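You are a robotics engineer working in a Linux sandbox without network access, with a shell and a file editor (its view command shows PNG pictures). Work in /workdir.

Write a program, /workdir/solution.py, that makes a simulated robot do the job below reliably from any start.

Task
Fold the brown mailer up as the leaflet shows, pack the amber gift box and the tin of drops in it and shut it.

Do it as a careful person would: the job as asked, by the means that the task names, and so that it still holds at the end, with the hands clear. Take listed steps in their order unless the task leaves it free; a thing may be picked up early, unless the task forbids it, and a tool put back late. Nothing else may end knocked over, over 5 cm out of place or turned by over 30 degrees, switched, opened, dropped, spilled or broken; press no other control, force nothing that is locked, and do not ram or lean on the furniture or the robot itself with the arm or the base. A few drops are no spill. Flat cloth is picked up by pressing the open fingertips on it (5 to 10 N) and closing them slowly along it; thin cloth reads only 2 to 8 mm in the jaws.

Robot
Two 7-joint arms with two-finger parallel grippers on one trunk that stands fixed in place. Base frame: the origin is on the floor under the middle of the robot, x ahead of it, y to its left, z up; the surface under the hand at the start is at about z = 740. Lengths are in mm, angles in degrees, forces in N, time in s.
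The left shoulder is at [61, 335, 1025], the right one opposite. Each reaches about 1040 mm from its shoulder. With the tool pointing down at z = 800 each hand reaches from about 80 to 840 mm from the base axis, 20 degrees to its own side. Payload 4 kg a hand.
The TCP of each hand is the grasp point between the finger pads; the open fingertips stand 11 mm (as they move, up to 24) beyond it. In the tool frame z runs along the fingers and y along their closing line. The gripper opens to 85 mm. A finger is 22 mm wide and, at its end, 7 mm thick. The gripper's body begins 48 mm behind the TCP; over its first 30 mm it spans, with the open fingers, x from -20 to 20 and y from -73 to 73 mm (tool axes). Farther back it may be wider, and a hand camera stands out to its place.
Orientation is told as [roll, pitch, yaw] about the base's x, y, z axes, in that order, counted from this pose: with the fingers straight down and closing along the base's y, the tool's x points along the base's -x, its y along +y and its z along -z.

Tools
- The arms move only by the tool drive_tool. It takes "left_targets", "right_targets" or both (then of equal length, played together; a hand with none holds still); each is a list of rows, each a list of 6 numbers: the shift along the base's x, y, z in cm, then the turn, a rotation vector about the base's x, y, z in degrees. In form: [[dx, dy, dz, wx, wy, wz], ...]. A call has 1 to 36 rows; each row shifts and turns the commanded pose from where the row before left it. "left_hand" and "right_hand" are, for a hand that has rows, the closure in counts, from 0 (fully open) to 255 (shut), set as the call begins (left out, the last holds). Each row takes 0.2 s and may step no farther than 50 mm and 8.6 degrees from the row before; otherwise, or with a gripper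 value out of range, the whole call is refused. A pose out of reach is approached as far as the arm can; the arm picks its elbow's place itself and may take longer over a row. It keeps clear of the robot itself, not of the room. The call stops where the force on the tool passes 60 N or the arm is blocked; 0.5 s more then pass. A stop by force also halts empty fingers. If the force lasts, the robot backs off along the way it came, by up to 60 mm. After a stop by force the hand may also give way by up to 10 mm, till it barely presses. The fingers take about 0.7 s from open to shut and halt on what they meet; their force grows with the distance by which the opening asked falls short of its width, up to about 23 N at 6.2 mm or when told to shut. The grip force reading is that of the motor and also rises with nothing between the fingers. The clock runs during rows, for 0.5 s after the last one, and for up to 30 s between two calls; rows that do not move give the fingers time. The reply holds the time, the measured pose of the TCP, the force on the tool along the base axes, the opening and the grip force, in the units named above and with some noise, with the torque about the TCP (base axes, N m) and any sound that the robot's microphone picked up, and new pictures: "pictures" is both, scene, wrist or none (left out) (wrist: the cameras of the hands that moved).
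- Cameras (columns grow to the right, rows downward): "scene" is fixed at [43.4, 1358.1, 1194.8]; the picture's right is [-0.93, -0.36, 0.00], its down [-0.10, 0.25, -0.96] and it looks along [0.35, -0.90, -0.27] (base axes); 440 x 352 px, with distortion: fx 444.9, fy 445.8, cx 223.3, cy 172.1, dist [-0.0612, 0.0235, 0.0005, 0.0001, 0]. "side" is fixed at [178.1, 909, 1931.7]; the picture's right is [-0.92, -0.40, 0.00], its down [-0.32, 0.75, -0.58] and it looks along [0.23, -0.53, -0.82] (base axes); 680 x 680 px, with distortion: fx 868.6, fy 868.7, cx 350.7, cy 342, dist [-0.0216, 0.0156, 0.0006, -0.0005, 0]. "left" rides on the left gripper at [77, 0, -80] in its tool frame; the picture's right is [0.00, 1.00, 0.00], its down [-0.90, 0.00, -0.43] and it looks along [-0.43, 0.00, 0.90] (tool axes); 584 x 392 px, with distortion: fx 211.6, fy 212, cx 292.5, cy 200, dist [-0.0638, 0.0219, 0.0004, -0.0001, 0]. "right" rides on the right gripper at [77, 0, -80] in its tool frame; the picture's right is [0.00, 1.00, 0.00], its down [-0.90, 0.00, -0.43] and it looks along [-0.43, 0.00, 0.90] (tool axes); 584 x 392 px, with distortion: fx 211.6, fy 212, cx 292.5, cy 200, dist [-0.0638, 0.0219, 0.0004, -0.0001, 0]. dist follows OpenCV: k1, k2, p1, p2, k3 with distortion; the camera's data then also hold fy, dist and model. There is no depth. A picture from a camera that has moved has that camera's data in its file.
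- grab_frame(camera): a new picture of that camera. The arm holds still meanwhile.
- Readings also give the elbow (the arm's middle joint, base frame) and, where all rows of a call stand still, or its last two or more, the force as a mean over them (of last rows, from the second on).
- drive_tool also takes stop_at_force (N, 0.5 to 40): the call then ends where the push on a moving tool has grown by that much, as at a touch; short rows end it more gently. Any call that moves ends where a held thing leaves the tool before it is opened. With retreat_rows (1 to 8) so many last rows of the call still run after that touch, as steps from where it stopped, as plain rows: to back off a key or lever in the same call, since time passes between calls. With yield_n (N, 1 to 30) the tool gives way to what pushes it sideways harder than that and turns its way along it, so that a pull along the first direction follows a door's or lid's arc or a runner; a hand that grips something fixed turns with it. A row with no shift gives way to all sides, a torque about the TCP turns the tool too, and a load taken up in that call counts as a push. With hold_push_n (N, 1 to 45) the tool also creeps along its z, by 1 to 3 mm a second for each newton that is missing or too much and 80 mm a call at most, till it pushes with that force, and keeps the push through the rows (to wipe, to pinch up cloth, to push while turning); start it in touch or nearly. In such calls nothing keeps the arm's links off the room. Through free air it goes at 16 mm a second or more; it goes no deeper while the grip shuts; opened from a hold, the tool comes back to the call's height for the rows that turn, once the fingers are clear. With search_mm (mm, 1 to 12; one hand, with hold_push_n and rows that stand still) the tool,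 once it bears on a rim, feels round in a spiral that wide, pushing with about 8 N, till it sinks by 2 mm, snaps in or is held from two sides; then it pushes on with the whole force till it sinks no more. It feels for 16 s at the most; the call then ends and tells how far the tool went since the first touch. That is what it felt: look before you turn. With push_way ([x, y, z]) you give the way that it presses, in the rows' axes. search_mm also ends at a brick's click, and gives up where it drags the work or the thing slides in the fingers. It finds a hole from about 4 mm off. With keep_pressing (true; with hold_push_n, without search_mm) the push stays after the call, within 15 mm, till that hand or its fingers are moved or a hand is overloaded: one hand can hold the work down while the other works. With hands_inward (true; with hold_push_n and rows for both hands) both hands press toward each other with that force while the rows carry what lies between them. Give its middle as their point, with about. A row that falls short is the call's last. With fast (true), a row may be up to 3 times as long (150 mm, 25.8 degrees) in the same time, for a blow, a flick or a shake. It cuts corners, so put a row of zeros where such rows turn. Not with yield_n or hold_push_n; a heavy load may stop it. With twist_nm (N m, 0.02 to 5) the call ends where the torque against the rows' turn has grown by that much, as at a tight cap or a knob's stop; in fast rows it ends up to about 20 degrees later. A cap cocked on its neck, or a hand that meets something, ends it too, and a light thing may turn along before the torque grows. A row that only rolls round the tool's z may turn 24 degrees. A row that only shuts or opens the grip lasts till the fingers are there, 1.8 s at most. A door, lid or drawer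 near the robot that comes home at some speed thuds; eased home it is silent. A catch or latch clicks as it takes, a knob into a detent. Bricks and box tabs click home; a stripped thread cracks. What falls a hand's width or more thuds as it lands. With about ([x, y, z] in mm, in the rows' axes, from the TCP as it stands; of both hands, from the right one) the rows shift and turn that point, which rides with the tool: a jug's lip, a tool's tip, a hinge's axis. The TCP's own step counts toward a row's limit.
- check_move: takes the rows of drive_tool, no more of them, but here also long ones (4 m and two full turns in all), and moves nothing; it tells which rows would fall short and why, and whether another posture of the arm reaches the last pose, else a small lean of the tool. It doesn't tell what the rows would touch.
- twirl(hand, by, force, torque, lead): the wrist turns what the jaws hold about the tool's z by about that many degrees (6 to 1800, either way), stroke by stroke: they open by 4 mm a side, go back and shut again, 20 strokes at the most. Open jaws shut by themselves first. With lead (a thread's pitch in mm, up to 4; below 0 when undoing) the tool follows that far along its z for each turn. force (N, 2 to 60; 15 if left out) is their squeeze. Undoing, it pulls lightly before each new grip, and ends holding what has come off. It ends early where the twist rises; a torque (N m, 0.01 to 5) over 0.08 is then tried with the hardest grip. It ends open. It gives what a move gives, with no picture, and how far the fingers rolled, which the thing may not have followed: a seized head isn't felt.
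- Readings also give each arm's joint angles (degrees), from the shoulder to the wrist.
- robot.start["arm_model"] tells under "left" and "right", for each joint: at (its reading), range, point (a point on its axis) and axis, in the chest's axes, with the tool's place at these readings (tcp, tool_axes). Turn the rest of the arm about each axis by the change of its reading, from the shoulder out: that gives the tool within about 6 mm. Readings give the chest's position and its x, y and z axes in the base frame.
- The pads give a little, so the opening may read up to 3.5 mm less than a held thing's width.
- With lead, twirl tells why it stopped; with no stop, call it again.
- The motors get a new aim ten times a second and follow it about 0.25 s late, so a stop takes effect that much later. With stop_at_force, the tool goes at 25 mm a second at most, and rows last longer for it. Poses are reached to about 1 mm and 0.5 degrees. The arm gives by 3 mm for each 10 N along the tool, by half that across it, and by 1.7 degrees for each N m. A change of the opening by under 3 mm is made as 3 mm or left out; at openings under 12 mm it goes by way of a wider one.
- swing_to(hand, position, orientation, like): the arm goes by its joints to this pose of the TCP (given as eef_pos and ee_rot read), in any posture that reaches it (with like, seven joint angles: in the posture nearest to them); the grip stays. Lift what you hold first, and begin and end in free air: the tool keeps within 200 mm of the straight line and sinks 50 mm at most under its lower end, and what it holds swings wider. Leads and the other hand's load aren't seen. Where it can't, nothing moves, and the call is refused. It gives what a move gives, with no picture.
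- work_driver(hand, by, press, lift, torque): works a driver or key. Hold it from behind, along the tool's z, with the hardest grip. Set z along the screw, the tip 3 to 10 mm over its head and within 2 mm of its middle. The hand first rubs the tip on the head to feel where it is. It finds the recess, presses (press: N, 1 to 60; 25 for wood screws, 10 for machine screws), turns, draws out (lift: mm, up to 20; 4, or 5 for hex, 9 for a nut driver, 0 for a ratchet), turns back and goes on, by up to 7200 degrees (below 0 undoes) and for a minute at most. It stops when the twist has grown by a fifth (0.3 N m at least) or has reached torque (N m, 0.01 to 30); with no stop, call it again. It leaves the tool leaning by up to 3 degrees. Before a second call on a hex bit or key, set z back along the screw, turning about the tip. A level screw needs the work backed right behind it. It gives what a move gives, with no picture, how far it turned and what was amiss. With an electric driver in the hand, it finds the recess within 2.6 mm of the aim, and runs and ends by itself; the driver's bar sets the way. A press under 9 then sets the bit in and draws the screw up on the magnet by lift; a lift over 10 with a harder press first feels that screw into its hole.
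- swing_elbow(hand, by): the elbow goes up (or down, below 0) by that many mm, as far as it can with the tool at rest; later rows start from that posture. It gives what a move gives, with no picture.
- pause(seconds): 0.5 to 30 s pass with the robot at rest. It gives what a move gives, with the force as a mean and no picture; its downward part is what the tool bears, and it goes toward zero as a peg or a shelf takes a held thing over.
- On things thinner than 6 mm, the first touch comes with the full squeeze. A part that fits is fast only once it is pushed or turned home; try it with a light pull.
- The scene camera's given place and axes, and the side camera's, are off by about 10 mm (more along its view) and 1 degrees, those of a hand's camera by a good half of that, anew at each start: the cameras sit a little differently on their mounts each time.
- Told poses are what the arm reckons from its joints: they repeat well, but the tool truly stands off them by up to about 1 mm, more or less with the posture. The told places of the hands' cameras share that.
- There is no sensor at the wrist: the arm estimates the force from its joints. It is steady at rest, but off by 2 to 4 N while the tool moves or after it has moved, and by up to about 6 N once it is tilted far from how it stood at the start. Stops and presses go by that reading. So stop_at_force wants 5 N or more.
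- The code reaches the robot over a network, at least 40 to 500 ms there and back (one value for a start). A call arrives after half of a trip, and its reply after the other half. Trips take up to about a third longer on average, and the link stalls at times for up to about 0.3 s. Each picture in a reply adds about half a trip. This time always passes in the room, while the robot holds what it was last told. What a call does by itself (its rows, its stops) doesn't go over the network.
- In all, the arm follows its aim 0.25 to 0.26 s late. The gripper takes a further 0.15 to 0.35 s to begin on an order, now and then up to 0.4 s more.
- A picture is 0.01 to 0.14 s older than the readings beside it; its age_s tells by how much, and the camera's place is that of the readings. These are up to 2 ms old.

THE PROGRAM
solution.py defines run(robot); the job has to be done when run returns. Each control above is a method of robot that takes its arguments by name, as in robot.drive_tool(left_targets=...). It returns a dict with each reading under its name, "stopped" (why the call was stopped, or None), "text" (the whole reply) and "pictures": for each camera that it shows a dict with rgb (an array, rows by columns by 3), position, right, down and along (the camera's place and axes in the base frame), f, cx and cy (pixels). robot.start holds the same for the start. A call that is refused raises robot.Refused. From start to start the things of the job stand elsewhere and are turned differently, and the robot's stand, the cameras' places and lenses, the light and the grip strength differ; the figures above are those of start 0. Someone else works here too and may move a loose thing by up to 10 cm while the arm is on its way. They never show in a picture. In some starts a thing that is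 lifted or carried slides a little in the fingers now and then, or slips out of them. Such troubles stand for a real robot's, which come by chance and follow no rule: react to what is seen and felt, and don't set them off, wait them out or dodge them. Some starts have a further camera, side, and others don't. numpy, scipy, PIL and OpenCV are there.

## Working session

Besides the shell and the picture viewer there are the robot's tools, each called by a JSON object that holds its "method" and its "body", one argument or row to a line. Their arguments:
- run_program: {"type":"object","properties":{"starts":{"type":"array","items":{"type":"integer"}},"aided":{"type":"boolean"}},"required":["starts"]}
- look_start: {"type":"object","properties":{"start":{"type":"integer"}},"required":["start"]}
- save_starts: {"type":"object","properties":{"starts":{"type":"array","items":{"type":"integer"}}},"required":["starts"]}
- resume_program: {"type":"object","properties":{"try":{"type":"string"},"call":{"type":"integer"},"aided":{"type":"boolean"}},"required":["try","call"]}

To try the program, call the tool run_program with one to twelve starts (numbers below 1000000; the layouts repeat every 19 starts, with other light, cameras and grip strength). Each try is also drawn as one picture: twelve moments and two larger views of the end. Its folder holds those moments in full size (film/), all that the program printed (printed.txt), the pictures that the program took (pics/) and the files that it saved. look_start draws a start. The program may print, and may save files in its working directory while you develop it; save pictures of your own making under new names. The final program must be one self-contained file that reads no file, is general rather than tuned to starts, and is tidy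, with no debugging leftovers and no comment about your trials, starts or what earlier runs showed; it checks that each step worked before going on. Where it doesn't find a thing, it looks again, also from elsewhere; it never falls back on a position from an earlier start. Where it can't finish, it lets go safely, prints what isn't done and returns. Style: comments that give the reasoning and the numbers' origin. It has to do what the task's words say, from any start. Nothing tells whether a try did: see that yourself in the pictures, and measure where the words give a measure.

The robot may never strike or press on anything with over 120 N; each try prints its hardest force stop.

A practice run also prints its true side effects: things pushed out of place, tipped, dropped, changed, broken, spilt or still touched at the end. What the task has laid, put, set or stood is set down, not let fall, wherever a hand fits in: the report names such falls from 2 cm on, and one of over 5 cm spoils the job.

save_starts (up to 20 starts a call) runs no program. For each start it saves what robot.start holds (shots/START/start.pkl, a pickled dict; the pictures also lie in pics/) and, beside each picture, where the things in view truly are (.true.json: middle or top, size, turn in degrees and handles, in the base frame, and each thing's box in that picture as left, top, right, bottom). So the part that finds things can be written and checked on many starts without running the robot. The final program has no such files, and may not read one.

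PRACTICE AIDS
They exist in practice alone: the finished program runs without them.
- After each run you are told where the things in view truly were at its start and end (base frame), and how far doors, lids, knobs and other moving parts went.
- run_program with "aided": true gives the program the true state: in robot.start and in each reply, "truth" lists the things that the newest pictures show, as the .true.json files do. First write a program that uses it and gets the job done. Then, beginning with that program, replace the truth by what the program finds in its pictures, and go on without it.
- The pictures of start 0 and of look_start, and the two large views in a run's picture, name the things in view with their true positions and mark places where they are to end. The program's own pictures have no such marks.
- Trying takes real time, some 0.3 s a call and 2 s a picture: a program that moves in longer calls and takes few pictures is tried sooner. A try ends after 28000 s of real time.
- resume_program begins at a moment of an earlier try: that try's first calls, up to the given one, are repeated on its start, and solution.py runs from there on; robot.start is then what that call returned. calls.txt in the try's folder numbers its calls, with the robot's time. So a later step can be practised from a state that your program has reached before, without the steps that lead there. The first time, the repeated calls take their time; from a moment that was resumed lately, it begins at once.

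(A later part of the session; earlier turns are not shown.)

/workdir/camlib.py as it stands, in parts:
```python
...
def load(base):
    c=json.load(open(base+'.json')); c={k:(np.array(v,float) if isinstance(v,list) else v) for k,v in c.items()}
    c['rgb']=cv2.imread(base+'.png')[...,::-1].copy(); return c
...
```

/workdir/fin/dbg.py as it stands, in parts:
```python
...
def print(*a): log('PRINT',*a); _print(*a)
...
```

{"method": "run_program", "body": {
  "starts": [210,211,212,213,214,215,216,217,218,224,228],
  "aided": false
}}

```text
start 210: the program ran to its end; ended at 798 s after 316 calls; force stops 0; side effects: none; picture: runs/051_start210/film.png
truly, at the start (base frame, mm): brown mailer middle [482.0, 18.0, 741.0], turned -155.0 degrees; amber gift box middle [308.0, 172.0, 751.0], turned 12.0 degrees; brown mailer inside top [484.0, 14.0, 743.0], turned -155.0 degrees; tin of drops middle [518.0, -360.0, 750.0], turned -31.0 degrees; brown mailer front wall middle [440.0, 109.0, 741.0], turned to 0.0 degrees (shut 90.0, open 0.0); brown mailer right lid wing middle [454.0, -216.0, 741.0], turned to 0.0 degrees (shut 90.0, open 0.0); brown mailer left front ear middle [563.0, 164.0, 741.0], turned to -0.0 degrees (shut 90.0, open 0.0); brown mailer right front ear middle [318.0, 52.0, 741.0], turned to -0.0 degrees (shut 90.0, open 0.0); brown mailer left outer wall middle [612.0, 77.0, 741.0], turned to 0.0 degrees (shut 90.0, open 0.0); brown mailer tuck flap middle [605.0, -250.0, 741.0], turned to -0.0 degrees (shut 90.0, open 0.0); brown mailer lid middle [565.0, -164.0, 741.0], turned to 0.0 degrees (shut 90.0, open 0.0); brown mailer right outer wall middle [353.0, -42.0, 741.0], turned to 0.0 degrees (shut 90.0,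 open 0.0); brown mailer right back ear middle [401.0, -129.0, 741.0], turned to 0.0 degrees (shut 90.0, open 0.0); brown mailer left wall top middle [646.0, 93.0, 741.0], turned to 0.0 degrees (shut 90.0, open 0.0); brown mailer back wall middle [524.0, -74.0, 741.0], turned to -0.0 degrees (shut 90.0, open 0.0); brown mailer right wall top middle [319.0, -57.0, 741.0], turned to 0.0 degrees (shut 90.0, open 0.0)
truly, at the end (base frame, mm): brown mailer middle [510.0, 44.0, 741.0], turned -88.0 degrees; amber gift box middle [520.0, 79.0, 754.0], turned -178.0 degrees; brown mailer inside top [514.0, 45.0, 743.0], turned -88.0 degrees; brown mailer left wall top middle [507.0, 150.0, 809.0], turned to 92.3 degrees (shut 90.0, open 0.0); brown mailer left lid wing middle [507.0, 142.0, 782.0], turned to 89.1 degrees (shut 90.0, open 0.0); brown mailer left outer wall middle [507.0, 153.0, 776.0], turned to 89.6 degrees (shut 90.0, open 0.0); brown mailer left inner wall middle [507.0, 146.0, 776.0], turned to 87.1 degrees (shut 90.0, open 0.0); brown mailer lid middle [511.0, 44.0, 807.0], turned to 90.9 degrees (shut 90.0, open 0.0); brown mailer left front ear middle [470.0, 148.0, 775.0], turned to 89.6 degrees (shut 90.0, open 0.0); brown mailer left back ear middle [543.0, 151.0, 774.0], turned to 89.6 degrees (shut 90.0, open 0.0); brown mailer right wall top middle [514.0, -61.0, 809.0], turned to 91.7 degrees (shut 90.0, open 0.0); brown mailer front wall middle [443.0, 42.0, 775.0], turned to 89.2 degrees (shut 90.0, open 0.0); brown mailer tuck flap middle [446.0, 42.0, 774.0], turned to 88.7 degrees (shut 90.0, open 0.0); brown mailer back wall middle [576.0, 46.0, 776.0], turned to 91.1 degrees (shut 90.0, open 0.0); brown mailer right lid wing middle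 [513.0, -53.0, 782.0], turned to 89.1 degrees (shut 90.0, open 0.0); brown mailer right outer wall middle [514.0, -64.0, 776.0], turned to 89.6 degrees (shut 90.0, open 0.0)
truly, parts that move: brown mailer front wall turns from 90 (shut) to 0 (open) degrees: 0 at the start, 0 to 141.3 on the way, 89.2 at the end; brown mailer right lid wing turns from 90 (shut) to 0 (open) degrees: 0 at the start, -0.8 to 145 on the way, 89.1 at the end; brown mailer left front ear turns from 90 (shut) to 0 (open) degrees: -0 at the start, -13.1 to 90 on the way, 89.6 at the end; brown mailer right front ear turns from 90 (shut) to 0 (open) degrees: -0 at the start, -13.1 to 90 on the way, 89.6 at the end; brown mailer left outer wall turns from 90 (shut) to 0 (open) degrees: 0 at the start, 0 to 90.4 on the way, 89.6 at the end; brown mailer tuck flap turns from 90 (shut) to 0 (open) degrees: -0 at the start, -11.9 to 131.8 on the way, 88.7 at the end; brown mailer lid turns from 90 (shut) to 0 (open) degrees: 0 at the start, -13.7 to 90.9 on the way, 90.9 at the end; brown mailer right outer wall turns from 90 (shut) to 0 (open) degrees: 0 at the start, 0 to 90.4 on the way, 89.6 at the end
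The mailer is folded, packed and shut.

start 211: the program ran to its end; ended at 770 s after 325 calls; force stops 0; side effects: none; picture: runs/051_start211/film.png
truly, at the start (base frame, mm): brown mailer middle [533.0, 109.0, 741.0], turned 156.0 degrees; amber gift box middle [601.0, 424.0, 751.0], turned 152.0 degrees; brown mailer inside top [532.0, 105.0, 743.0], turned 156.0 degrees; tin of drops middle [416.0, -327.0, 750.0], turned 93.0 degrees; brown mailer lid middle [453.0, -74.0, 741.0], turned to 0.0 degrees (shut 90.0, open 0.0); brown mailer back wall middle [493.0, 17.0, 741.0], turned to -0.0 degrees (shut 90.0, open 0.0); brown mailer tuck flap middle [415.0, -161.0, 741.0], turned to -0.0 degrees (shut 90.0, open 0.0); brown mailer right lid wing middle [340.0, -25.0, 741.0], turned to 0.0 degrees (shut 90.0, open 0.0); brown mailer left lid wing middle [565.0, -124.0, 741.0], turned to 0.0 degrees (shut 90.0, open 0.0); brown mailer right front ear middle [450.0, 254.0, 741.0], turned to -0.0 degrees (shut 90.0, open 0.0); brown mailer right back ear middle [370.0, 72.0, 741.0], turned to 0.0 degrees (shut 90.0, open 0.0); brown mailer left back ear middle [617.0, -36.0, 741.0], turned to 0.0 degrees (shut 90.0, open 0.0); brown mailer right wall top middle [369.0, 181.0, 741.0], turned to 0.0 degrees (shut 90.0, open 0.0); brown mailer right outer wall middle [403.0, 166.0, 741.0], turned to 0.0 degrees (shut 90.0, open 0.0); brown mailer right inner wall middle [335.0, 196.0, 741.0], turned to 0.0 degrees (shut 90.0, open 0.0); brown mailer front wall middle [574.0, 201.0, 741.0], turned to 0.0 degrees (shut 90.0, open 0.0)
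truly, at the end (base frame, mm): brown mailer middle [515.0, 42.0, 741.0], turned -91.0 degrees; amber gift box middle [526.0, 79.0, 754.0], turned -1.0 degrees; brown mailer inside top [519.0, 42.0, 743.0], turned -91.0 degrees; tin of drops middle [539.0, 5.0, 753.0], turned -177.0 degrees; brown mailer left wall top middle [516.0, 148.0, 809.0], turned to 91.3 degrees (shut 90.0, open 0.0); brown mailer left lid wing middle [516.0, 140.0, 782.0], turned to 89.1 degrees (shut 90.0, open 0.0); brown mailer left outer wall middle [516.0, 151.0, 776.0], turned to 89.6 degrees (shut 90.0, open 0.0); brown mailer left inner wall middle [516.0, 144.0, 776.0], turned to 88.1 degrees (shut 90.0, open 0.0); brown mailer lid middle [515.0, 42.0, 807.0], turned to 90.9 degrees (shut 90.0, open 0.0); brown mailer left front ear middle [479.0, 148.0, 775.0], turned to 89.6 degrees (shut 90.0, open 0.0); brown mailer left back ear middle [552.0, 147.0, 774.0], turned to 89.6 degrees (shut 90.0, open 0.0); brown mailer right wall top middle [514.0, -63.0, 809.0], turned to 92.4 degrees (shut 90.0, open 0.0); brown mailer front wall middle [448.0, 43.0, 775.0], turned to 89.2 degrees (shut 90.0, open 0.0); brown mailer tuck flap middle [451.0, 43.0, 774.0], turned to 88.7 degrees (shut 90.0, open 0.0); brown mailer back wall middle [581.0, 42.0, 776.0], turned to 91.1 degrees (shut 90.0, open 0.0); brown mailer right lid wing middle [514.0, -55.0, 782.0], turned to 89.1 degrees (shut 90.0, open 0.0)
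truly, parts that move: brown mailer lid turns from 90 (shut) to 0 (open) degrees: 0 at the start, -14.8 to 90.9 on the way, 90.9 at the end; brown mailer back wall turns from 90 (shut) to 0 (open) degrees: -0 at the start, -0 to 154.1 on the way, 91.1 at the end; brown mailer tuck flap turns from 90 (shut) to 0 (open) degrees: -0 at the start, -11 to 130.6 on the way, 88.7 at the end; brown mailer right lid wing turns from 90 (shut) to 0 (open) degrees: 0 at the start, -1.3 to 145.1 on the way, 89.1 at the end; brown mailer left lid wing turns from 90 (shut) to 0 (open) degrees: 0 at the start, -0.3 to 144.8 on the way, 89.1 at the end; brown mailer right front ear turns from 90 (shut) to 0 (open) degrees: -0 at the start, -12.3 to 90 on the way, 89.6 at the end; brown mailer right back ear turns from 90 (shut) to 0 (open) degrees: 0 at the start, -50 to 90 on the way, 89.6 at the end; brown mailer left back ear turns from 90 (shut) to 0 (open) degrees: 0 at the start, -50 to 90 on the way, 89.6 at the end
The mailer is folded, packed and shut.

start 212: the program ran to its end; ended at 797 s after 315 calls; force stops 0; side effects: none; picture: runs/051_start212/film.png
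truly, at the start (base frame, mm): brown mailer middle [507.0, -19.0, 741.0], turned -144.0 degrees; amber gift box middle [519.0, 312.0, 751.0], turned 154.0 degrees; brown mailer inside top [509.0, -23.0, 743.0], turned -144.0 degrees; tin of drops middle [414.0, -323.0, 750.0], turned 139.0 degrees; brown mailer left front ear middle [559.0, 140.0, 741.0], turned to -0.0 degrees (shut 90.0, open 0.0); brown mailer right lid wing middle [525.0, -254.0, 741.0], turned to 0.0 degrees (shut 90.0, open 0.0); brown mailer right back ear middle [456.0, -179.0, 741.0], turned to 0.0 degrees (shut 90.0, open 0.0); brown mailer front wall middle [448.0, 62.0, 741.0], turned to 0.0 degrees (shut 90.0, open 0.0); brown mailer lid middle [624.0, -181.0, 741.0], turned to 0.0 degrees (shut 90.0, open 0.0); brown mailer back wall middle [566.0, -101.0, 741.0], turned to -0.0 degrees (shut 90.0, open 0.0); brown mailer right outer wall middle [392.0, -103.0, 741.0], turned to 0.0 degrees (shut 90.0, open 0.0); brown mailer left outer wall middle [623.0, 64.0, 741.0], turned to 0.0 degrees (shut 90.0, open 0.0); brown mailer right wall top middle [361.0, -125.0, 741.0], turned to 0.0 degrees (shut 90.0, open 0.0); brown mailer left wall top middle [653.0, 86.0, 741.0], turned to 0.0 degrees (shut 90.0, open 0.0); brown mailer left inner wall middle [683.0, 107.0, 741.0], turned to 0.0 degrees (shut 90.0, open 0.0); brown mailer right inner wall middle [331.0, -146.0, 741.0], turned to 0.0 degrees (shut 90.0, open 0.0)
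truly, at the end (base frame, mm): brown mailer middle [511.0, 44.0, 741.0], turned -91.0 degrees; amber gift box middle [525.0, 79.0, 754.0], turned 0.0 degrees; brown mailer inside top [515.0, 44.0, 743.0], turned -91.0 degrees; tin of drops middle [533.0, 7.0, 753.0], turned -130.0 degrees; brown mailer left wall top middle [513.0, 149.0, 809.0], turned to 92.3 degrees (shut 90.0, open 0.0); brown mailer left lid wing middle [513.0, 142.0, 782.0], turned to 89.1 degrees (shut 90.0, open 0.0); brown mailer left outer wall middle [513.0, 153.0, 776.0], turned to 89.6 degrees (shut 90.0, open 0.0); brown mailer left inner wall middle [513.0, 146.0, 776.0], turned to 87.1 degrees (shut 90.0, open 0.0); brown mailer lid middle [511.0, 44.0, 807.0], turned to 90.9 degrees (shut 90.0, open 0.0); brown mailer left front ear middle [476.0, 150.0, 775.0], turned to 89.6 degrees (shut 90.0, open 0.0); brown mailer left back ear middle [548.0, 149.0, 774.0], turned to 89.6 degrees (shut 90.0, open 0.0); brown mailer right wall top middle [510.0, -61.0, 809.0], turned to 91.5 degrees (shut 90.0, open 0.0); brown mailer front wall middle [444.0, 45.0, 775.0], turned to 89.2 degrees (shut 90.0, open 0.0); brown mailer tuck flap middle [447.0, 45.0, 774.0], turned to 88.7 degrees (shut 90.0, open 0.0); brown mailer back wall middle [577.0, 43.0, 776.0], turned to 91.1 degrees (shut 90.0, open 0.0); brown mailer right lid wing middle [510.0, -53.0, 782.0], turned to 89.1 degrees (shut 90.0, open 0.0)
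truly, parts that move: brown mailer left front ear turns from 90 (shut) to 0 (open) degrees: -0 at the start, -13.2 to 90 on the way, 89.6 at the end; brown mailer right lid wing turns from 90 (shut) to 0 (open) degrees: 0 at the start, -1.4 to 145.1 on the way, 89.1 at the end; brown mailer right back ear turns from 90 (shut) to 0 (open) degrees: 0 at the start, -50.1 to 90 on the way, 89.6 at the end; brown mailer front wall turns from 90 (shut) to 0 (open) degrees: 0 at the start, 0 to 141.3 on the way, 89.2 at the end; brown mailer lid turns from 90 (shut) to 0 (open) degrees: 0 at the start, -14.9 to 90.9 on the way, 90.9 at the end; brown mailer back wall turns from 90 (shut) to 0 (open) degrees: -0 at the start, -0 to 154.2 on the way, 91.1 at the end; brown mailer right outer wall turns from 90 (shut) to 0 (open) degrees: 0 at the start, 0 to 90.4 on the way, 89.6 at the end; brown mailer left outer wall turns from 90 (shut) to 0 (open) degrees: 0 at the start, 0 to 90.4 on the way, 89.6 at the end
The mailer is folded, packed and shut.

start 213: the program ran to its end; ended at 880 s after 324 calls; force stops 0; side effects: none; picture: runs/051_start213/film.png
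truly, at the start (base frame, mm): brown mailer middle [541.0, 58.0, 741.0], turned 145.0 degrees; amber gift box middle [570.0, 326.0, 751.0], turned -9.0 degrees; brown mailer inside top [539.0, 55.0, 743.0], turned 145.0 degrees; tin of drops middle [639.0, -290.0, 750.0], turned 14.0 degrees; brown mailer left lid wing middle [527.0, -176.0, 741.0], turned to 0.0 degrees (shut 90.0, open 0.0); brown mailer lid middle [427.0, -105.0, 741.0], turned to 0.0 degrees (shut 90.0, open 0.0); brown mailer left back ear middle [595.0, -100.0, 741.0], turned to 0.0 degrees (shut 90.0, open 0.0); brown mailer tuck flap middle [372.0, -184.0, 741.0], turned to -0.0 degrees (shut 90.0, open 0.0); brown mailer back wall middle [483.0, -24.0, 741.0], turned to -0.0 degrees (shut 90.0, open 0.0); brown mailer right front ear middle [487.0, 217.0, 741.0], turned to -0.0 degrees (shut 90.0, open 0.0); brown mailer right wall top middle [393.0, 161.0, 741.0], turned to 0.0 degrees (shut 90.0, open 0.0); brown mailer left outer wall middle [658.0, -23.0, 741.0], turned to 0.0 degrees (shut 90.0, open 0.0); brown mailer right outer wall middle [424.0, 140.0, 741.0], turned to 0.0 degrees (shut 90.0, open 0.0); brown mailer right inner wall middle [363.0, 182.0, 741.0], turned to 0.0 degrees (shut 90.0, open 0.0); brown mailer left wall top middle [688.0, -44.0, 741.0], turned to 0.0 degrees (shut 90.0, open 0.0); brown mailer right lid wing middle [326.0, -36.0, 741.0], turned to 0.0 degrees (shut 90.0, open 0.0)
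truly, at the end (base frame, mm): brown mailer middle [510.0, 43.0, 741.0], turned -91.0 degrees; amber gift box middle [523.0, 77.0, 754.0], turned 180.0 degrees; brown mailer inside top [514.0, 42.0, 743.0], turned -91.0 degrees; tin of drops middle [530.0, 5.0, 753.0], turned 101.0 degrees; brown mailer left wall top middle [512.0, 148.0, 809.0], turned to 92.0 degrees (shut 90.0, open 0.0); brown mailer left lid wing middle [512.0, 140.0, 782.0], turned to 89.1 degrees (shut 90.0, open 0.0); brown mailer left outer wall middle [513.0, 151.0, 776.0], turned to 89.6 degrees (shut 90.0, open 0.0); brown mailer left inner wall middle [512.0, 144.0, 776.0], turned to 87.4 degrees (shut 90.0, open 0.0); brown mailer lid middle [510.0, 43.0, 807.0], turned to 90.9 degrees (shut 90.0, open 0.0); brown mailer left front ear middle [476.0, 148.0, 775.0], turned to 89.6 degrees (shut 90.0, open 0.0); brown mailer left back ear middle [548.0, 147.0, 774.0], turned to 89.6 degrees (shut 90.0, open 0.0); brown mailer right wall top middle [508.0, -63.0, 809.0], turned to 91.6 degrees (shut 90.0, open 0.0); brown mailer front wall middle [443.0, 44.0, 775.0], turned to 89.2 degrees (shut 90.0, open 0.0); brown mailer tuck flap middle [446.0, 44.0, 774.0], turned to 88.7 degrees (shut 90.0, open 0.0); brown mailer back wall middle [576.0, 41.0, 776.0], turned to 91.1 degrees (shut 90.0, open 0.0); brown mailer right lid wing middle [508.0, -55.0, 782.0], turned to 89.1 degrees (shut 90.0, open 0.0)
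truly, parts that move: brown mailer left lid wing turns from 90 (shut) to 0 (open) degrees: 0 at the start, 0 to 144.7 on the way, 89.1 at the end; brown mailer lid turns from 90 (shut) to 0 (open) degrees: 0 at the start, -15 to 90.9 on the way, 90.9 at the end; brown mailer left back ear turns from 90 (shut) to 0 (open) degrees: 0 at the start, -54 to 90 on the way, 89.6 at the end; brown mailer tuck flap turns from 90 (shut) to 0 (open) degrees: -0 at the start, -12.3 to 132.7 on the way, 88.7 at the end; brown mailer back wall turns from 90 (shut) to 0 (open) degrees: -0 at the start, -0 to 155.2 on the way, 91.1 at the end; brown mailer right front ear turns from 90 (shut) to 0 (open) degrees: -0 at the start, -14.9 to 90 on the way, 89.6 at the end; brown mailer right wall top turns from 90 (shut) to 0 (open) degrees: 0 at the start, -0.4 to 99.7 on the way, 91.6 at the end; brown mailer left outer wall turns from 90 (shut) to 0 (open) degrees: 0 at the start, 0 to 90.4 on the way, 89.6 at the end
The mailer is folded, packed and shut.

start 214: the program ran to its end; ended at 753 s after 302 calls; force stops 0; side effects: none; picture: runs/051_start214/film.png
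truly, at the start (base frame, mm): brown mailer middle [431.0, -50.0, 741.0], turned -89.0 degrees; amber gift box middle [655.0, 203.0, 751.0], turned -127.0 degrees; brown mailer inside top [435.0, -50.0, 743.0], turned -89.0 degrees; tin of drops middle [607.0, -254.0, 750.0], turned -81.0 degrees; brown mailer right inner wall middle [435.0, -266.0, 741.0], turned to 0.0 degrees (shut 90.0, open 0.0); brown mailer right wall top middle [434.0, -229.0, 741.0], turned to 0.0 degrees (shut 90.0, open 0.0); brown mailer right back ear middle [533.0, -183.0, 741.0], turned to 0.0 degrees (shut 90.0, open 0.0); brown mailer right outer wall middle [434.0, -192.0, 741.0], turned to 0.0 degrees (shut 90.0, open 0.0); brown mailer right lid wing middle [634.0, -168.0, 741.0], turned to 0.0 degrees (shut 90.0, open 0.0); brown mailer left inner wall middle [427.0, 167.0, 741.0], turned to 0.0 degrees (shut 90.0, open 0.0); brown mailer left wall top middle [427.0, 130.0, 741.0], turned to 0.0 degrees (shut 90.0, open 0.0); brown mailer left back ear middle [527.0, 87.0, 741.0], turned to 0.0 degrees (shut 90.0, open 0.0); brown mailer left outer wall middle [428.0, 93.0, 741.0], turned to 0.0 degrees (shut 90.0, open 0.0); brown mailer left lid wing middle [629.0, 77.0, 741.0], turned to 0.0 degrees (shut 90.0, open 0.0); brown mailer right front ear middle [334.0, -186.0, 741.0], turned to -0.0 degrees (shut 90.0, open 0.0); brown mailer back wall middle [531.0, -48.0, 741.0], turned to -0.0 degrees (shut 90.0, open 0.0)
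truly, at the end (base frame, mm): brown mailer middle [516.0, 43.0, 741.0], turned -90.0 degrees; amber gift box middle [526.0, 78.0, 754.0], turned 180.0 degrees; brown mailer inside top [520.0, 43.0, 743.0], turned -90.0 degrees; tin of drops middle [540.0, 7.0, 753.0], turned 10.0 degrees; brown mailer left wall top middle [515.0, 148.0, 809.0], turned to 92.0 degrees (shut 90.0, open 0.0); brown mailer left lid wing middle [515.0, 140.0, 782.0], turned to 89.1 degrees (shut 90.0, open 0.0); brown mailer left outer wall middle [515.0, 151.0, 776.0], turned to 89.6 degrees (shut 90.0, open 0.0); brown mailer left inner wall middle [515.0, 144.0, 776.0], turned to 87.4 degrees (shut 90.0, open 0.0); brown mailer lid middle [516.0, 43.0, 807.0], turned to 90.9 degrees (shut 90.0, open 0.0); brown mailer left front ear middle [478.0, 148.0, 775.0], turned to 89.6 degrees (shut 90.0, open 0.0); brown mailer left back ear middle [551.0, 148.0, 774.0], turned to 89.6 degrees (shut 90.0, open 0.0); brown mailer right wall top middle [517.0, -62.0, 809.0], turned to 92.4 degrees (shut 90.0, open 0.0); brown mailer front wall middle [449.0, 42.0, 775.0], turned to 89.2 degrees (shut 90.0, open 0.0); brown mailer tuck flap middle [452.0, 42.0, 774.0], turned to 88.7 degrees (shut 90.0, open 0.0); brown mailer back wall middle [582.0, 43.0, 776.0], turned to 91.1 degrees (shut 90.0, open 0.0); brown mailer right lid wing middle [517.0, -55.0, 782.0], turned to 89.1 degrees (shut 90.0, open 0.0)
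truly, parts that move: brown mailer right inner wall turns from 90 (shut) to 0 (open) degrees: 0 at the start, 0 to 109.8 on the way, 86.9 at the end; brown mailer right wall top turns from 90 (shut) to 0 (open) degrees: 0 at the start, -0.5 to 99.7 on the way, 92.4 at the end; brown mailer right back ear turns from 90 (shut) to 0 (open) degrees: 0 at the start, -49 to 90 on the way, 89.6 at the end; brown mailer right outer wall turns from 90 (shut) to 0 (open) degrees: 0 at the start, 0 to 90.4 on the way, 89.6 at the end; brown mailer right lid wing turns from 90 (shut) to 0 (open) degrees: 0 at the start, -1.5 to 145.1 on the way, 89.1 at the end; brown mailer left inner wall turns from 90 (shut) to 0 (open) degrees: 0 at the start, 0 to 108.8 on the way, 87.4 at the end; brown mailer left wall top turns from 90 (shut) to 0 (open) degrees: 0 at the start, -0.1 to 99.6 on the way, 92 at the end; brown mailer left back ear turns from 90 (shut) to 0 (open) degrees: 0 at the start, -49 to 90 on the way, 89.6 at the end
The mailer is folded, packed and shut.

start 215: the program ran to its end; ended at 767 s after 304 calls; force stops 0; side effects: none; picture: runs/051_start215/film.png
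truly, at the start (base frame, mm): brown mailer middle [501.0, 87.0, 741.0], turned -111.0 degrees; amber gift box middle [612.0, 449.0, 751.0], turned -163.0 degrees; brown mailer inside top [505.0, 86.0, 743.0], turned -111.0 degrees; tin of drops middle [647.0, -245.0, 750.0], turned -64.0 degrees; brown mailer left front ear middle [458.0, 249.0, 741.0], turned to -0.0 degrees (shut 90.0, open 0.0); brown mailer left inner wall middle [581.0, 289.0, 741.0], turned to 0.0 degrees (shut 90.0, open 0.0); brown mailer left wall top middle [567.0, 255.0, 741.0], turned to 0.0 degrees (shut 90.0, open 0.0); brown mailer left outer wall middle [554.0, 220.0, 741.0], turned to 0.0 degrees (shut 90.0, open 0.0); brown mailer right inner wall middle [422.0, -115.0, 741.0], turned to 0.0 degrees (shut 90.0, open 0.0); brown mailer right wall top middle [436.0, -80.0, 741.0], turned to 0.0 degrees (shut 90.0, open 0.0); brown mailer front wall middle [408.0, 124.0, 741.0], turned to 0.0 degrees (shut 90.0, open 0.0); brown mailer left back ear middle [643.0, 177.0, 741.0], turned to 0.0 degrees (shut 90.0, open 0.0); brown mailer right outer wall middle [449.0, -46.0, 741.0], turned to 0.0 degrees (shut 90.0, open 0.0); brown mailer right back ear middle [545.0, -75.0, 741.0], turned to 0.0 degrees (shut 90.0, open 0.0); brown mailer right front ear middle [360.0, -2.0, 741.0], turned to -0.0 degrees (shut 90.0, open 0.0); brown mailer back wall middle [595.0, 50.0, 741.0], turned to -0.0 degrees (shut 90.0, open 0.0)
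truly, at the end (base frame, mm): brown mailer middle [517.0, 49.0, 741.0], turned -91.0 degrees; amber gift box middle [529.0, 85.0, 754.0], turned -180.0 degrees; brown mailer inside top [521.0, 49.0, 743.0], turned -91.0 degrees; brown mailer left wall top middle [518.0, 154.0, 809.0], turned to 93.3 degrees (shut 90.0, open 0.0); brown mailer left lid wing middle [518.0, 146.0, 782.0], turned to 89.1 degrees (shut 90.0, open 0.0); brown mailer left outer wall middle [518.0, 158.0, 776.0], turned to 89.6 degrees (shut 90.0, open 0.0); brown mailer left inner wall middle [518.0, 150.0, 776.0], turned to 86.1 degrees (shut 90.0, open 0.0); brown mailer lid middle [517.0, 49.0, 807.0], turned to 90.9 degrees (shut 90.0, open 0.0); brown mailer left front ear middle [481.0, 155.0, 775.0], turned to 89.6 degrees (shut 90.0, open 0.0); brown mailer left back ear middle [554.0, 154.0, 774.0], turned to 89.6 degrees (shut 90.0, open 0.0); brown mailer right wall top middle [516.0, -56.0, 809.0], turned to 92.6 degrees (shut 90.0, open 0.0); brown mailer front wall middle [450.0, 50.0, 775.0], turned to 89.2 degrees (shut 90.0, open 0.0); brown mailer tuck flap middle [453.0, 50.0, 774.0], turned to 88.7 degrees (shut 90.0, open 0.0); brown mailer back wall middle [583.0, 48.0, 776.0], turned to 91.1 degrees (shut 90.0, open 0.0); brown mailer right lid wing middle [516.0, -48.0, 782.0], turned to 89.1 degrees (shut 90.0, open 0.0); brown mailer right outer wall middle [516.0, -59.0, 776.0], turned to 89.6 degrees (shut 90.0, open 0.0)
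truly, parts that move: brown mailer left front ear turns from 90 (shut) to 0 (open) degrees: -0 at the start, -23.8 to 90 on the way, 89.6 at the end; brown mailer left inner wall turns from 90 (shut) to 0 (open) degrees: 0 at the start, -0.1 to 108.7 on the way, 86.1 at the end; brown mailer left wall top turns from 90 (shut) to 0 (open) degrees: 0 at the start, -0.1 to 99.7 on the way, 93.3 at the end; brown mailer left outer wall turns from 90 (shut) to 0 (open) degrees: 0 at the start, 0 to 90.4 on the way, 89.6 at the end; brown mailer right inner wall turns from 90 (shut) to 0 (open) degrees: 0 at the start, 0 to 108.6 on the way, 86.8 at the end; brown mailer right wall top turns from 90 (shut) to 0 (open) degrees: 0 at the start, -0.4 to 99.6 on the way, 92.6 at the end; brown mailer front wall turns from 90 (shut) to 0 (open) degrees: 0 at the start, 0 to 145.1 on the way, 89.2 at the end; brown mailer left back ear turns from 90 (shut) to 0 (open) degrees: 0 at the start, -53.4 to 90 on the way, 89.6 at the end
The mailer is folded, packed and shut.

start 216: the program ran to its end; ended at 759 s after 313 calls; force stops 0; side effects: none; picture: runs/051_start216/film.png
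truly, at the start (base frame, mm): brown mailer middle [432.0, 35.0, 741.0], turned -50.0 degrees; amber gift box middle [373.0, 361.0, 751.0], turned -154.0 degrees; brown mailer inside top [435.0, 37.0, 743.0], turned -50.0 degrees; tin of drops middle [508.0, -252.0, 750.0], turned -136.0 degrees; brown mailer left lid wing middle [508.0, 257.0, 741.0], turned to 0.0 degrees (shut 90.0, open 0.0); brown mailer left back ear middle [422.0, 202.0, 741.0], turned to 0.0 degrees (shut 90.0, open 0.0); brown mailer lid middle [585.0, 162.0, 741.0], turned to 0.0 degrees (shut 90.0, open 0.0); brown mailer back wall middle [509.0, 99.0, 741.0], turned to -0.0 degrees (shut 90.0, open 0.0); brown mailer tuck flap middle [659.0, 222.0, 741.0], turned to -0.0 degrees (shut 90.0, open 0.0); brown mailer left outer wall middle [341.0, 145.0, 741.0], turned to 0.0 degrees (shut 90.0, open 0.0); brown mailer left wall top middle [317.0, 173.0, 741.0], turned to 0.0 degrees (shut 90.0, open 0.0); brown mailer right inner wall middle [569.0, -132.0, 741.0], turned to 0.0 degrees (shut 90.0, open 0.0); brown mailer right front ear middle [441.0, -132.0, 741.0], turned to -0.0 degrees (shut 90.0, open 0.0); brown mailer right wall top middle [546.0, -104.0, 741.0], turned to 0.0 degrees (shut 90.0, open 0.0); brown mailer left inner wall middle [294.0, 202.0, 741.0], turned to 0.0 degrees (shut 90.0, open 0.0); brown mailer right outer wall middle [522.0, -75.0, 741.0], turned to 0.0 degrees (shut 90.0, open 0.0)
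truly, at the end (base frame, mm): brown mailer middle [519.0, 45.0, 741.0], turned -89.0 degrees; amber gift box middle [530.0, 80.0, 754.0], turned -179.0 degrees; brown mailer inside top [523.0, 45.0, 743.0], turned -89.0 degrees; brown mailer left wall top middle [518.0, 150.0, 809.0], turned to 91.4 degrees (shut 90.0, open 0.0); brown mailer left lid wing middle [518.0, 142.0, 782.0], turned to 89.1 degrees (shut 90.0, open 0.0); brown mailer left outer wall middle [518.0, 153.0, 776.0], turned to 89.6 degrees (shut 90.0, open 0.0); brown mailer left inner wall middle [518.0, 146.0, 776.0], turned to 88.0 degrees (shut 90.0, open 0.0); brown mailer lid middle [520.0, 45.0, 807.0], turned to 90.9 degrees (shut 90.0, open 0.0); brown mailer left front ear middle [481.0, 149.0, 775.0], turned to 89.6 degrees (shut 90.0, open 0.0); brown mailer left back ear middle [553.0, 150.0, 774.0], turned to 89.6 degrees (shut 90.0, open 0.0); brown mailer right wall top middle [521.0, -60.0, 809.0], turned to 91.7 degrees (shut 90.0, open 0.0); brown mailer front wall middle [452.0, 44.0, 775.0], turned to 89.2 degrees (shut 90.0, open 0.0); brown mailer tuck flap middle [455.0, 44.0, 774.0], turned to 88.7 degrees (shut 90.0, open 0.0); brown mailer back wall middle [585.0, 46.0, 776.0], turned to 91.1 degrees (shut 90.0, open 0.0); brown mailer right lid wing middle [521.0, -53.0, 782.0], turned to 89.1 degrees (shut 90.0, open 0.0); brown mailer right outer wall middle [521.0, -64.0, 776.0], turned to 89.6 degrees (shut 90.0, open 0.0)
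truly, parts that move: brown mailer left lid wing turns from 90 (shut) to 0 (open) degrees: 0 at the start, -0.1 to 144.8 on the way, 89.1 at the end; brown mailer left back ear turns from 90 (shut) to 0 (open) degrees: 0 at the start, -54.7 to 90 on the way, 89.6 at the end; brown mailer lid turns from 90 (shut) to 0 (open) degrees: 0 at the start, -14.4 to 90.9 on the way, 90.9 at the end; brown mailer back wall turns from 90 (shut) to 0 (open) degrees: -0 at the start, -0 to 155.4 on the way, 91.1 at the end; brown mailer tuck flap turns from 90 (shut) to 0 (open) degrees: -0 at the start, -11.5 to 131.8 on the way, 88.7 at the end; brown mailer left outer wall turns from 90 (shut) to 0 (open) degrees: 0 at the start, 0 to 90.4 on the way, 89.6 at the end; brown mailer left wall top turns from 90 (shut) to 0 (open) degrees: 0 at the start, -0.1 to 99.1 on the way, 91.4 at the end; brown mailer right inner wall turns from 90 (shut) to 0 (open) degrees: 0 at the start, 0 to 109.8 on the way, 87.7 at the end
The mailer is folded, packed and shut.

start 217: the program ran to its end; ended at 760 s after 297 calls; force stops 0; side effects: none; picture: runs/051_start217/film.png
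truly, at the start (base frame, mm): brown mailer middle [412.0, 84.0, 741.0], turned -98.0 degrees; amber gift box middle [599.0, 294.0, 751.0], turned -24.0 degrees; brown mailer inside top [416.0, 83.0, 743.0], turned -98.0 degrees; tin of drops middle [470.0, -227.0, 750.0], turned 62.0 degrees; brown mailer left inner wall middle [443.0, 298.0, 741.0], turned to 0.0 degrees (shut 90.0, open 0.0); brown mailer left wall top middle [438.0, 262.0, 741.0], turned to 0.0 degrees (shut 90.0, open 0.0); brown mailer right back ear middle [491.0, -64.0, 741.0], turned to 0.0 degrees (shut 90.0, open 0.0); brown mailer right outer wall middle [392.0, -57.0, 741.0], turned to 0.0 degrees (shut 90.0, open 0.0); brown mailer right wall top middle [387.0, -94.0, 741.0], turned to 0.0 degrees (shut 90.0, open 0.0); brown mailer left outer wall middle [433.0, 225.0, 741.0], turned to 0.0 degrees (shut 90.0, open 0.0); brown mailer right inner wall middle [381.0, -130.0, 741.0], turned to 0.0 degrees (shut 90.0, open 0.0); brown mailer left back ear middle [530.0, 203.0, 741.0], turned to 0.0 degrees (shut 90.0, open 0.0); brown mailer left front ear middle [333.0, 232.0, 741.0], turned to -0.0 degrees (shut 90.0, open 0.0); brown mailer right lid wing middle [593.0, -66.0, 741.0], turned to 0.0 degrees (shut 90.0, open 0.0); brown mailer back wall middle [512.0, 69.0, 741.0], turned to -0.0 degrees (shut 90.0, open 0.0); brown mailer right front ear middle [295.0, -35.0, 741.0], turned to -0.0 degrees (shut 90.0, open 0.0)
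truly, at the end (base frame, mm): brown mailer middle [513.0, 48.0, 741.0], turned -90.0 degrees; amber gift box middle [525.0, 84.0, 754.0], turned -179.0 degrees; brown mailer inside top [517.0, 48.0, 743.0], turned -90.0 degrees; tin of drops middle [531.0, 12.0, 753.0], turned 153.0 degrees; brown mailer left wall top middle [512.0, 153.0, 809.0], turned to 91.4 degrees (shut 90.0, open 0.0); brown mailer left lid wing middle [512.0, 146.0, 782.0], turned to 89.1 degrees (shut 90.0, open 0.0); brown mailer left outer wall middle [512.0, 157.0, 776.0], turned to 89.6 degrees (shut 90.0, open 0.0); brown mailer left inner wall middle [512.0, 150.0, 776.0], turned to 88.0 degrees (shut 90.0, open 0.0); brown mailer lid middle [513.0, 48.0, 807.0], turned to 90.9 degrees (shut 90.0, open 0.0); brown mailer left front ear middle [475.0, 153.0, 775.0], turned to 89.6 degrees (shut 90.0, open 0.0); brown mailer left back ear middle [548.0, 154.0, 774.0], turned to 89.6 degrees (shut 90.0, open 0.0); brown mailer right wall top middle [513.0, -57.0, 809.0], turned to 92.3 degrees (shut 90.0, open 0.0); brown mailer front wall middle [446.0, 48.0, 775.0], turned to 89.2 degrees (shut 90.0, open 0.0); brown mailer tuck flap middle [449.0, 48.0, 774.0], turned to 88.7 degrees (shut 90.0, open 0.0); brown mailer back wall middle [578.0, 49.0, 776.0], turned to 91.1 degrees (shut 90.0, open 0.0); brown mailer right lid wing middle [513.0, -49.0, 782.0], turned to 89.1 degrees (shut 90.0, open 0.0)
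truly, parts that move: brown mailer left inner wall turns from 90 (shut) to 0 (open) degrees: 0 at the start, 0 to 109.6 on the way, 88 at the end; brown mailer left wall top turns from 90 (shut) to 0 (open) degrees: 0 at the start, -0.1 to 99.3 on the way, 91.4 at the end; brown mailer right back ear turns from 90 (shut) to 0 (open) degrees: 0 at the start, -47.7 to 90 on the way, 89.6 at the end; brown mailer right outer wall turns from 90 (shut) to 0 (open) degrees: 0 at the start, 0 to 90.4 on the way, 89.6 at the end; brown mailer right wall top turns from 90 (shut) to 0 (open) degrees: 0 at the start, -0.5 to 99.7 on the way, 92.3 at the end; brown mailer left outer wall turns from 90 (shut) to 0 (open) degrees: 0 at the start, 0 to 90.4 on the way, 89.6 at the end; brown mailer right inner wall turns from 90 (shut) to 0 (open) degrees: 0 at the start, 0 to 109.5 on the way, 87.1 at the end; brown mailer left back ear turns from 90 (shut) to 0 (open) degrees: 0 at the start, -47.7 to 90 on the way, 89.6 at the end
The mailer is folded, packed and shut.

start 218: the program ran to its end; ended at 750 s after 313 calls; force stops 0; side effects: none; picture: runs/051_start218/film.png
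truly, at the start (base frame, mm): brown mailer middle [437.0, -43.0, 741.0], turned -55.0 degrees; amber gift box middle [416.0, 253.0, 751.0], turned 53.0 degrees; brown mailer inside top [440.0, -40.0, 743.0], turned -55.0 degrees; tin of drops middle [360.0, -318.0, 750.0], turned 141.0 degrees; brown mailer right inner wall middle [561.0, -220.0, 741.0], turned to 0.0 degrees (shut 90.0, open 0.0); brown mailer right wall top middle [540.0, -190.0, 741.0], turned to 0.0 degrees (shut 90.0, open 0.0); brown mailer left lid wing middle [531.0, 173.0, 741.0], turned to 0.0 degrees (shut 90.0, open 0.0); brown mailer right outer wall middle [518.0, -159.0, 741.0], turned to 0.0 degrees (shut 90.0, open 0.0); brown mailer left back ear middle [441.0, 125.0, 741.0], turned to 0.0 degrees (shut 90.0, open 0.0); brown mailer right front ear middle [433.0, -210.0, 741.0], turned to -0.0 degrees (shut 90.0, open 0.0); brown mailer lid middle [600.0, 72.0, 741.0], turned to 0.0 degrees (shut 90.0, open 0.0); brown mailer right back ear middle [596.0, -96.0, 741.0], turned to 0.0 degrees (shut 90.0, open 0.0); brown mailer back wall middle [519.0, 15.0, 741.0], turned to -0.0 degrees (shut 90.0, open 0.0); brown mailer tuck flap middle [679.0, 126.0, 741.0], turned to -0.0 degrees (shut 90.0, open 0.0); brown mailer left outer wall middle [355.0, 74.0, 741.0], turned to 0.0 degrees (shut 90.0, open 0.0); brown mailer left wall top middle [334.0, 105.0, 741.0], turned to 0.0 degrees (shut 90.0, open 0.0)
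truly, at the end (base frame, mm): brown mailer middle [512.0, 43.0, 741.0], turned -90.0 degrees; amber gift box middle [525.0, 79.0, 754.0], turned 0.0 degrees; brown mailer inside top [516.0, 43.0, 743.0], turned -90.0 degrees; tin of drops middle [534.0, 7.0, 753.0], turned -130.0 degrees; brown mailer left wall top middle [512.0, 148.0, 809.0], turned to 91.7 degrees (shut 90.0, open 0.0); brown mailer left lid wing middle [512.0, 140.0, 782.0], turned to 89.1 degrees (shut 90.0, open 0.0); brown mailer left outer wall middle [512.0, 152.0, 776.0], turned to 89.6 degrees (shut 90.0, open 0.0); brown mailer left inner wall middle [512.0, 144.0, 776.0], turned to 87.7 degrees (shut 90.0, open 0.0); brown mailer lid middle [512.0, 43.0, 807.0], turned to 90.9 degrees (shut 90.0, open 0.0); brown mailer left front ear middle [475.0, 148.0, 775.0], turned to 89.6 degrees (shut 90.0, open 0.0); brown mailer left back ear middle [548.0, 148.0, 774.0], turned to 89.6 degrees (shut 90.0, open 0.0); brown mailer right wall top middle [512.0, -62.0, 809.0], turned to 92.9 degrees (shut 90.0, open 0.0); brown mailer front wall middle [445.0, 43.0, 775.0], turned to 89.2 degrees (shut 90.0, open 0.0); brown mailer tuck flap middle [448.0, 43.0, 774.0], turned to 88.7 degrees (shut 90.0, open 0.0); brown mailer back wall middle [578.0, 43.0, 776.0], turned to 91.1 degrees (shut 90.0, open 0.0); brown mailer right lid wing middle [512.0, -54.0, 782.0], turned to 89.1 degrees (shut 90.0, open 0.0)
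truly, parts that move: brown mailer right inner wall turns from 90 (shut) to 0 (open) degrees: 0 at the start, 0 to 109.1 on the way, 86.5 at the end; brown mailer right wall top turns from 90 (shut) to 0 (open) degrees: 0 at the start, -0.4 to 99.6 on the way, 92.9 at the end; brown mailer left lid wing turns from 90 (shut) to 0 (open) degrees: 0 at the start, -0.3 to 145 on the way, 89.1 at the end; brown mailer right outer wall turns from 90 (shut) to 0 (open) degrees: 0 at the start, 0 to 90.4 on the way, 89.6 at the end; brown mailer left back ear turns from 90 (shut) to 0 (open) degrees: 0 at the start, -48.2 to 90 on the way, 89.6 at the end; brown mailer right front ear turns from 90 (shut) to 0 (open) degrees: -0 at the start, -7.2 to 90 on the way, 89.6 at the end; brown mailer lid turns from 90 (shut) to 0 (open) degrees: 0 at the start, -13.4 to 90.9 on the way, 90.9 at the end; brown mailer right back ear turns from 90 (shut) to 0 (open) degrees: 0 at the start, -48.2 to 90 on the way, 89.6 at the end
The mailer is folded, packed and shut.

start 224: the program ran to its end; ended at 721 s after 301 calls; force stops 0; side effects: none; picture: runs/051_start224/film.png
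truly, at the start (base frame, mm): brown mailer middle [542.0, -123.0, 741.0], turned -150.0 degrees; amber gift box middle [596.0, 134.0, 751.0], turned -109.0 degrees; brown mailer inside top [544.0, -126.0, 743.0], turned -150.0 degrees; tin of drops middle [599.0, -536.0, 750.0], turned 175.0 degrees; brown mailer right lid wing middle [535.0, -358.0, 741.0], turned to 0.0 degrees (shut 90.0, open 0.0); brown mailer right back ear middle [474.0, -276.0, 741.0], turned to 0.0 degrees (shut 90.0, open 0.0); brown mailer front wall middle [492.0, -36.0, 741.0], turned to 0.0 degrees (shut 90.0, open 0.0); brown mailer lid middle [641.0, -296.0, 741.0], turned to 0.0 degrees (shut 90.0, open 0.0); brown mailer back wall middle [592.0, -210.0, 741.0], turned to -0.0 degrees (shut 90.0, open 0.0); brown mailer tuck flap middle [689.0, -379.0, 741.0], turned to -0.0 degrees (shut 90.0, open 0.0); brown mailer left front ear middle [610.0, 30.0, 741.0], turned to -0.0 degrees (shut 90.0, open 0.0); brown mailer right outer wall middle [418.0, -194.0, 741.0], turned to 0.0 degrees (shut 90.0, open 0.0); brown mailer right wall top middle [386.0, -212.0, 741.0], turned to 0.0 degrees (shut 90.0, open 0.0); brown mailer right front ear middle [376.0, -104.0, 741.0], turned to -0.0 degrees (shut 90.0, open 0.0); brown mailer right inner wall middle [354.0, -231.0, 741.0], turned to 0.0 degrees (shut 90.0, open 0.0); brown mailer left outer wall middle [666.0, -52.0, 741.0], turned to 0.0 degrees (shut 90.0, open 0.0)
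truly, at the end (base frame, mm): brown mailer middle [516.0, 45.0, 741.0], turned -89.0 degrees; amber gift box middle [528.0, 81.0, 754.0], turned -178.0 degrees; brown mailer inside top [520.0, 45.0, 743.0], turned -89.0 degrees; tin of drops middle [539.0, 9.0, 753.0], turned -98.0 degrees; brown mailer left wall top middle [515.0, 150.0, 809.0], turned to 93.0 degrees (shut 90.0, open 0.0); brown mailer left lid wing middle [515.0, 142.0, 782.0], turned to 89.1 degrees (shut 90.0, open 0.0); brown mailer left outer wall middle [515.0, 153.0, 776.0], turned to 89.6 degrees (shut 90.0, open 0.0); brown mailer left inner wall middle [515.0, 146.0, 776.0], turned to 86.4 degrees (shut 90.0, open 0.0); brown mailer lid middle [516.0, 45.0, 807.0], turned to 90.9 degrees (shut 90.0, open 0.0); brown mailer left front ear middle [478.0, 149.0, 775.0], turned to 89.6 degrees (shut 90.0, open 0.0); brown mailer left back ear middle [550.0, 151.0, 774.0], turned to 89.6 degrees (shut 90.0, open 0.0); brown mailer right wall top middle [518.0, -60.0, 809.0], turned to 93.0 degrees (shut 90.0, open 0.0); brown mailer front wall middle [449.0, 44.0, 775.0], turned to 89.2 degrees (shut 90.0, open 0.0); brown mailer tuck flap middle [452.0, 44.0, 774.0], turned to 88.7 degrees (shut 90.0, open 0.0); brown mailer back wall middle [582.0, 46.0, 776.0], turned to 91.1 degrees (shut 90.0, open 0.0); brown mailer right lid wing middle [518.0, -52.0, 782.0], turned to 89.1 degrees (shut 90.0, open 0.0)
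truly, parts that move: brown mailer right lid wing turns from 90 (shut) to 0 (open) degrees: 0 at the start, -1.5 to 144.9 on the way, 89.1 at the end; brown mailer right back ear turns from 90 (shut) to 0 (open) degrees: 0 at the start, -45.3 to 90 on the way, 89.6 at the end; brown mailer front wall turns from 90 (shut) to 0 (open) degrees: 0 at the start, 0 to 140.6 on the way, 89.2 at the end; brown mailer lid turns from 90 (shut) to 0 (open) degrees: 0 at the start, -13.6 to 90.9 on the way, 90.9 at the end; brown mailer back wall turns from 90 (shut) to 0 (open) degrees: -0 at the start, -0 to 152.8 on the way, 91.1 at the end; brown mailer tuck flap turns from 90 (shut) to 0 (open) degrees: -0 at the start, -10.1 to 132.9 on the way, 88.7 at the end; brown mailer left front ear turns from 90 (shut) to 0 (open) degrees: -0 at the start, -11.6 to 90 on the way, 89.6 at the end; brown mailer right outer wall turns from 90 (shut) to 0 (open) degrees: 0 at the start, 0 to 90.4 on the way, 89.6 at the end
The mailer is folded, packed and shut.

start 228: the program ran to its end; ended at 790 s after 307 calls; force stops 0; side effects: none; picture: runs/051_start228/film.png
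truly, at the start (base frame, mm): brown mailer middle [480.0, 166.0, 741.0], turned -58.0 degrees; amber gift box middle [484.0, 561.0, 751.0], turned 50.0 degrees; brown mailer inside top [483.0, 168.0, 743.0], turned -58.0 degrees; tin of drops middle [533.0, -177.0, 750.0], turned 60.0 degrees; brown mailer left lid wing middle [586.0, 376.0, 741.0], turned to 0.0 degrees (shut 90.0, open 0.0); brown mailer left back ear middle [493.0, 333.0, 741.0], turned to 0.0 degrees (shut 90.0, open 0.0); brown mailer left inner wall middle [366.0, 350.0, 741.0], turned to 0.0 degrees (shut 90.0, open 0.0); brown mailer right front ear middle [467.0, -1.0, 741.0], turned to -0.0 degrees (shut 90.0, open 0.0); brown mailer left wall top middle [385.0, 318.0, 741.0], turned to 0.0 degrees (shut 90.0, open 0.0); brown mailer front wall middle [395.0, 113.0, 741.0], turned to 0.0 degrees (shut 90.0, open 0.0); brown mailer left outer wall middle [405.0, 287.0, 741.0], turned to 0.0 degrees (shut 90.0, open 0.0); brown mailer lid middle [649.0, 271.0, 741.0], turned to 0.0 degrees (shut 90.0, open 0.0); brown mailer tuck flap middle [730.0, 322.0, 741.0], turned to -0.0 degrees (shut 90.0, open 0.0); brown mailer right outer wall middle [555.0, 45.0, 741.0], turned to 0.0 degrees (shut 90.0, open 0.0); brown mailer back wall middle [566.0, 219.0, 741.0], turned to -0.0 degrees (shut 90.0, open 0.0); brown mailer right wall top middle [575.0, 13.0, 741.0], turned to 0.0 degrees (shut 90.0, open 0.0)
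truly, at the end (base frame, mm): brown mailer middle [521.0, 45.0, 741.0], turned -91.0 degrees; amber gift box middle [535.0, 80.0, 754.0], turned -1.0 degrees; brown mailer inside top [525.0, 45.0, 743.0], turned -91.0 degrees; tin of drops middle [543.0, 7.0, 753.0], turned 150.0 degrees; brown mailer left wall top middle [522.0, 150.0, 809.0], turned to 92.6 degrees (shut 90.0, open 0.0); brown mailer left lid wing middle [522.0, 142.0, 782.0], turned to 89.1 degrees (shut 90.0, open 0.0); brown mailer left outer wall middle [522.0, 153.0, 776.0], turned to 89.6 degrees (shut 90.0, open 0.0); brown mailer left inner wall middle [522.0, 146.0, 776.0], turned to 86.8 degrees (shut 90.0, open 0.0); brown mailer lid middle [521.0, 45.0, 807.0], turned to 90.9 degrees (shut 90.0, open 0.0); brown mailer left front ear middle [485.0, 150.0, 775.0], turned to 89.6 degrees (shut 90.0, open 0.0); brown mailer left back ear middle [557.0, 150.0, 774.0], turned to 89.6 degrees (shut 90.0, open 0.0); brown mailer right wall top middle [519.0, -60.0, 809.0], turned to 93.1 degrees (shut 90.0, open 0.0); brown mailer front wall middle [454.0, 45.0, 775.0], turned to 89.2 degrees (shut 90.0, open 0.0); brown mailer tuck flap middle [457.0, 45.0, 774.0], turned to 88.7 degrees (shut 90.0, open 0.0); brown mailer back wall middle [586.0, 44.0, 776.0], turned to 91.1 degrees (shut 90.0, open 0.0); brown mailer right lid wing middle [520.0, -53.0, 782.0], turned to 89.1 degrees (shut 90.0, open 0.0)
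truly, parts that move: brown mailer left lid wing turns from 90 (shut) to 0 (open) degrees: 0 at the start, -0.8 to 145.1 on the way, 89.1 at the end; brown mailer left back ear turns from 90 (shut) to 0 (open) degrees: 0 at the start, -53.1 to 90 on the way, 89.6 at the end; brown mailer left inner wall turns from 90 (shut) to 0 (open) degrees: 0 at the start, 0 to 109.2 on the way, 86.8 at the end; brown mailer right front ear turns from 90 (shut) to 0 (open) degrees: -0 at the start, -11.3 to 90 on the way, 89.6 at the end; brown mailer left wall top turns from 90 (shut) to 0 (open) degrees: 0 at the start, -0.1 to 99.2 on the way, 92.6 at the end; brown mailer front wall turns from 90 (shut) to 0 (open) degrees: 0 at the start, 0 to 140.4 on the way, 89.2 at the end; brown mailer left outer wall turns from 90 (shut) to 0 (open) degrees: 0 at the start, 0 to 90.4 on the way, 89.6 at the end; brown mailer lid turns from 90 (shut) to 0 (open) degrees: 0 at the start, -13.3 to 90.9 on the way, 90.9 at the end
The mailer is folded, packed and shut.
```

```bash
cd /workdir; cmp fin/prog.py solution.py && cmp solution.py runs/051_start210/solution.py && echo "solution.py is the tested file"; python3 - <<'EOF'
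import sys,glob,os; sys.path.insert(0,'/tmp')
import cv2,numpy as np,json
tiles=[]
for d in sorted(glob.glob('runs/051_*')):
    c=[]
    for f in sorted(glob.glob(d+'/pics/*_right.json')):
        j=json.load(open(f))
        if abs(j['position'][2]-960)<6 and abs(j['along'][0]-.61)<.02 and abs(j['along'][1])<.08 and os.path.exists(f[:-5]+'.png'): c.append(f[:-5]+'.png')
    a=cv2.resize(cv2.imread(c[-1])[80:270,170:500],(240,140)) if c else np.zeros((140,240,3),np.uint8)
    fl=sorted(glob.glob(d+'/film/*.png'))
    b=cv2.resize(cv2.imread(fl[-1]),(240,200)) if fl else cv2.resize(cv2.imread(d+'/film.png')[400:600,995:1245],(240,200))
    cv2.putText(a,d[-3:],(3,18),0,0.6,(0,255,255),2); tiles.append(np.vstack([a,b]))
    print(d,len(c),open(d+'/printed.txt').read().strip())
tiles.append(tiles[0]*0)
cv2.imwrite('view/a.png',np.vstack([np.hstack(tiles[:6]),np.hstack(tiles[6:12])]))
EOF
```

```text
solution.py is the tested file
runs/051_start210 1 The mailer is folded, packed and shut.
runs/051_start211 1 The mailer is folded, packed and shut.
runs/051_start212 1 The mailer is folded, packed and shut.
runs/051_start213 1 The mailer is folded, packed and shut.
runs/051_start214 1 The mailer is folded, packed and shut.
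runs/051_start215 1 The mailer is folded, packed and shut.
runs/051_start216 1 The mailer is folded, packed and shut.
runs/051_start217 1 The mailer is folded, packed and shut.
runs/051_start218 1 The mailer is folded, packed and shut.
runs/051_start224 1 The mailer is folded, packed and shut.
runs/051_start228 1 The mailer is folded, packed and shut.
```

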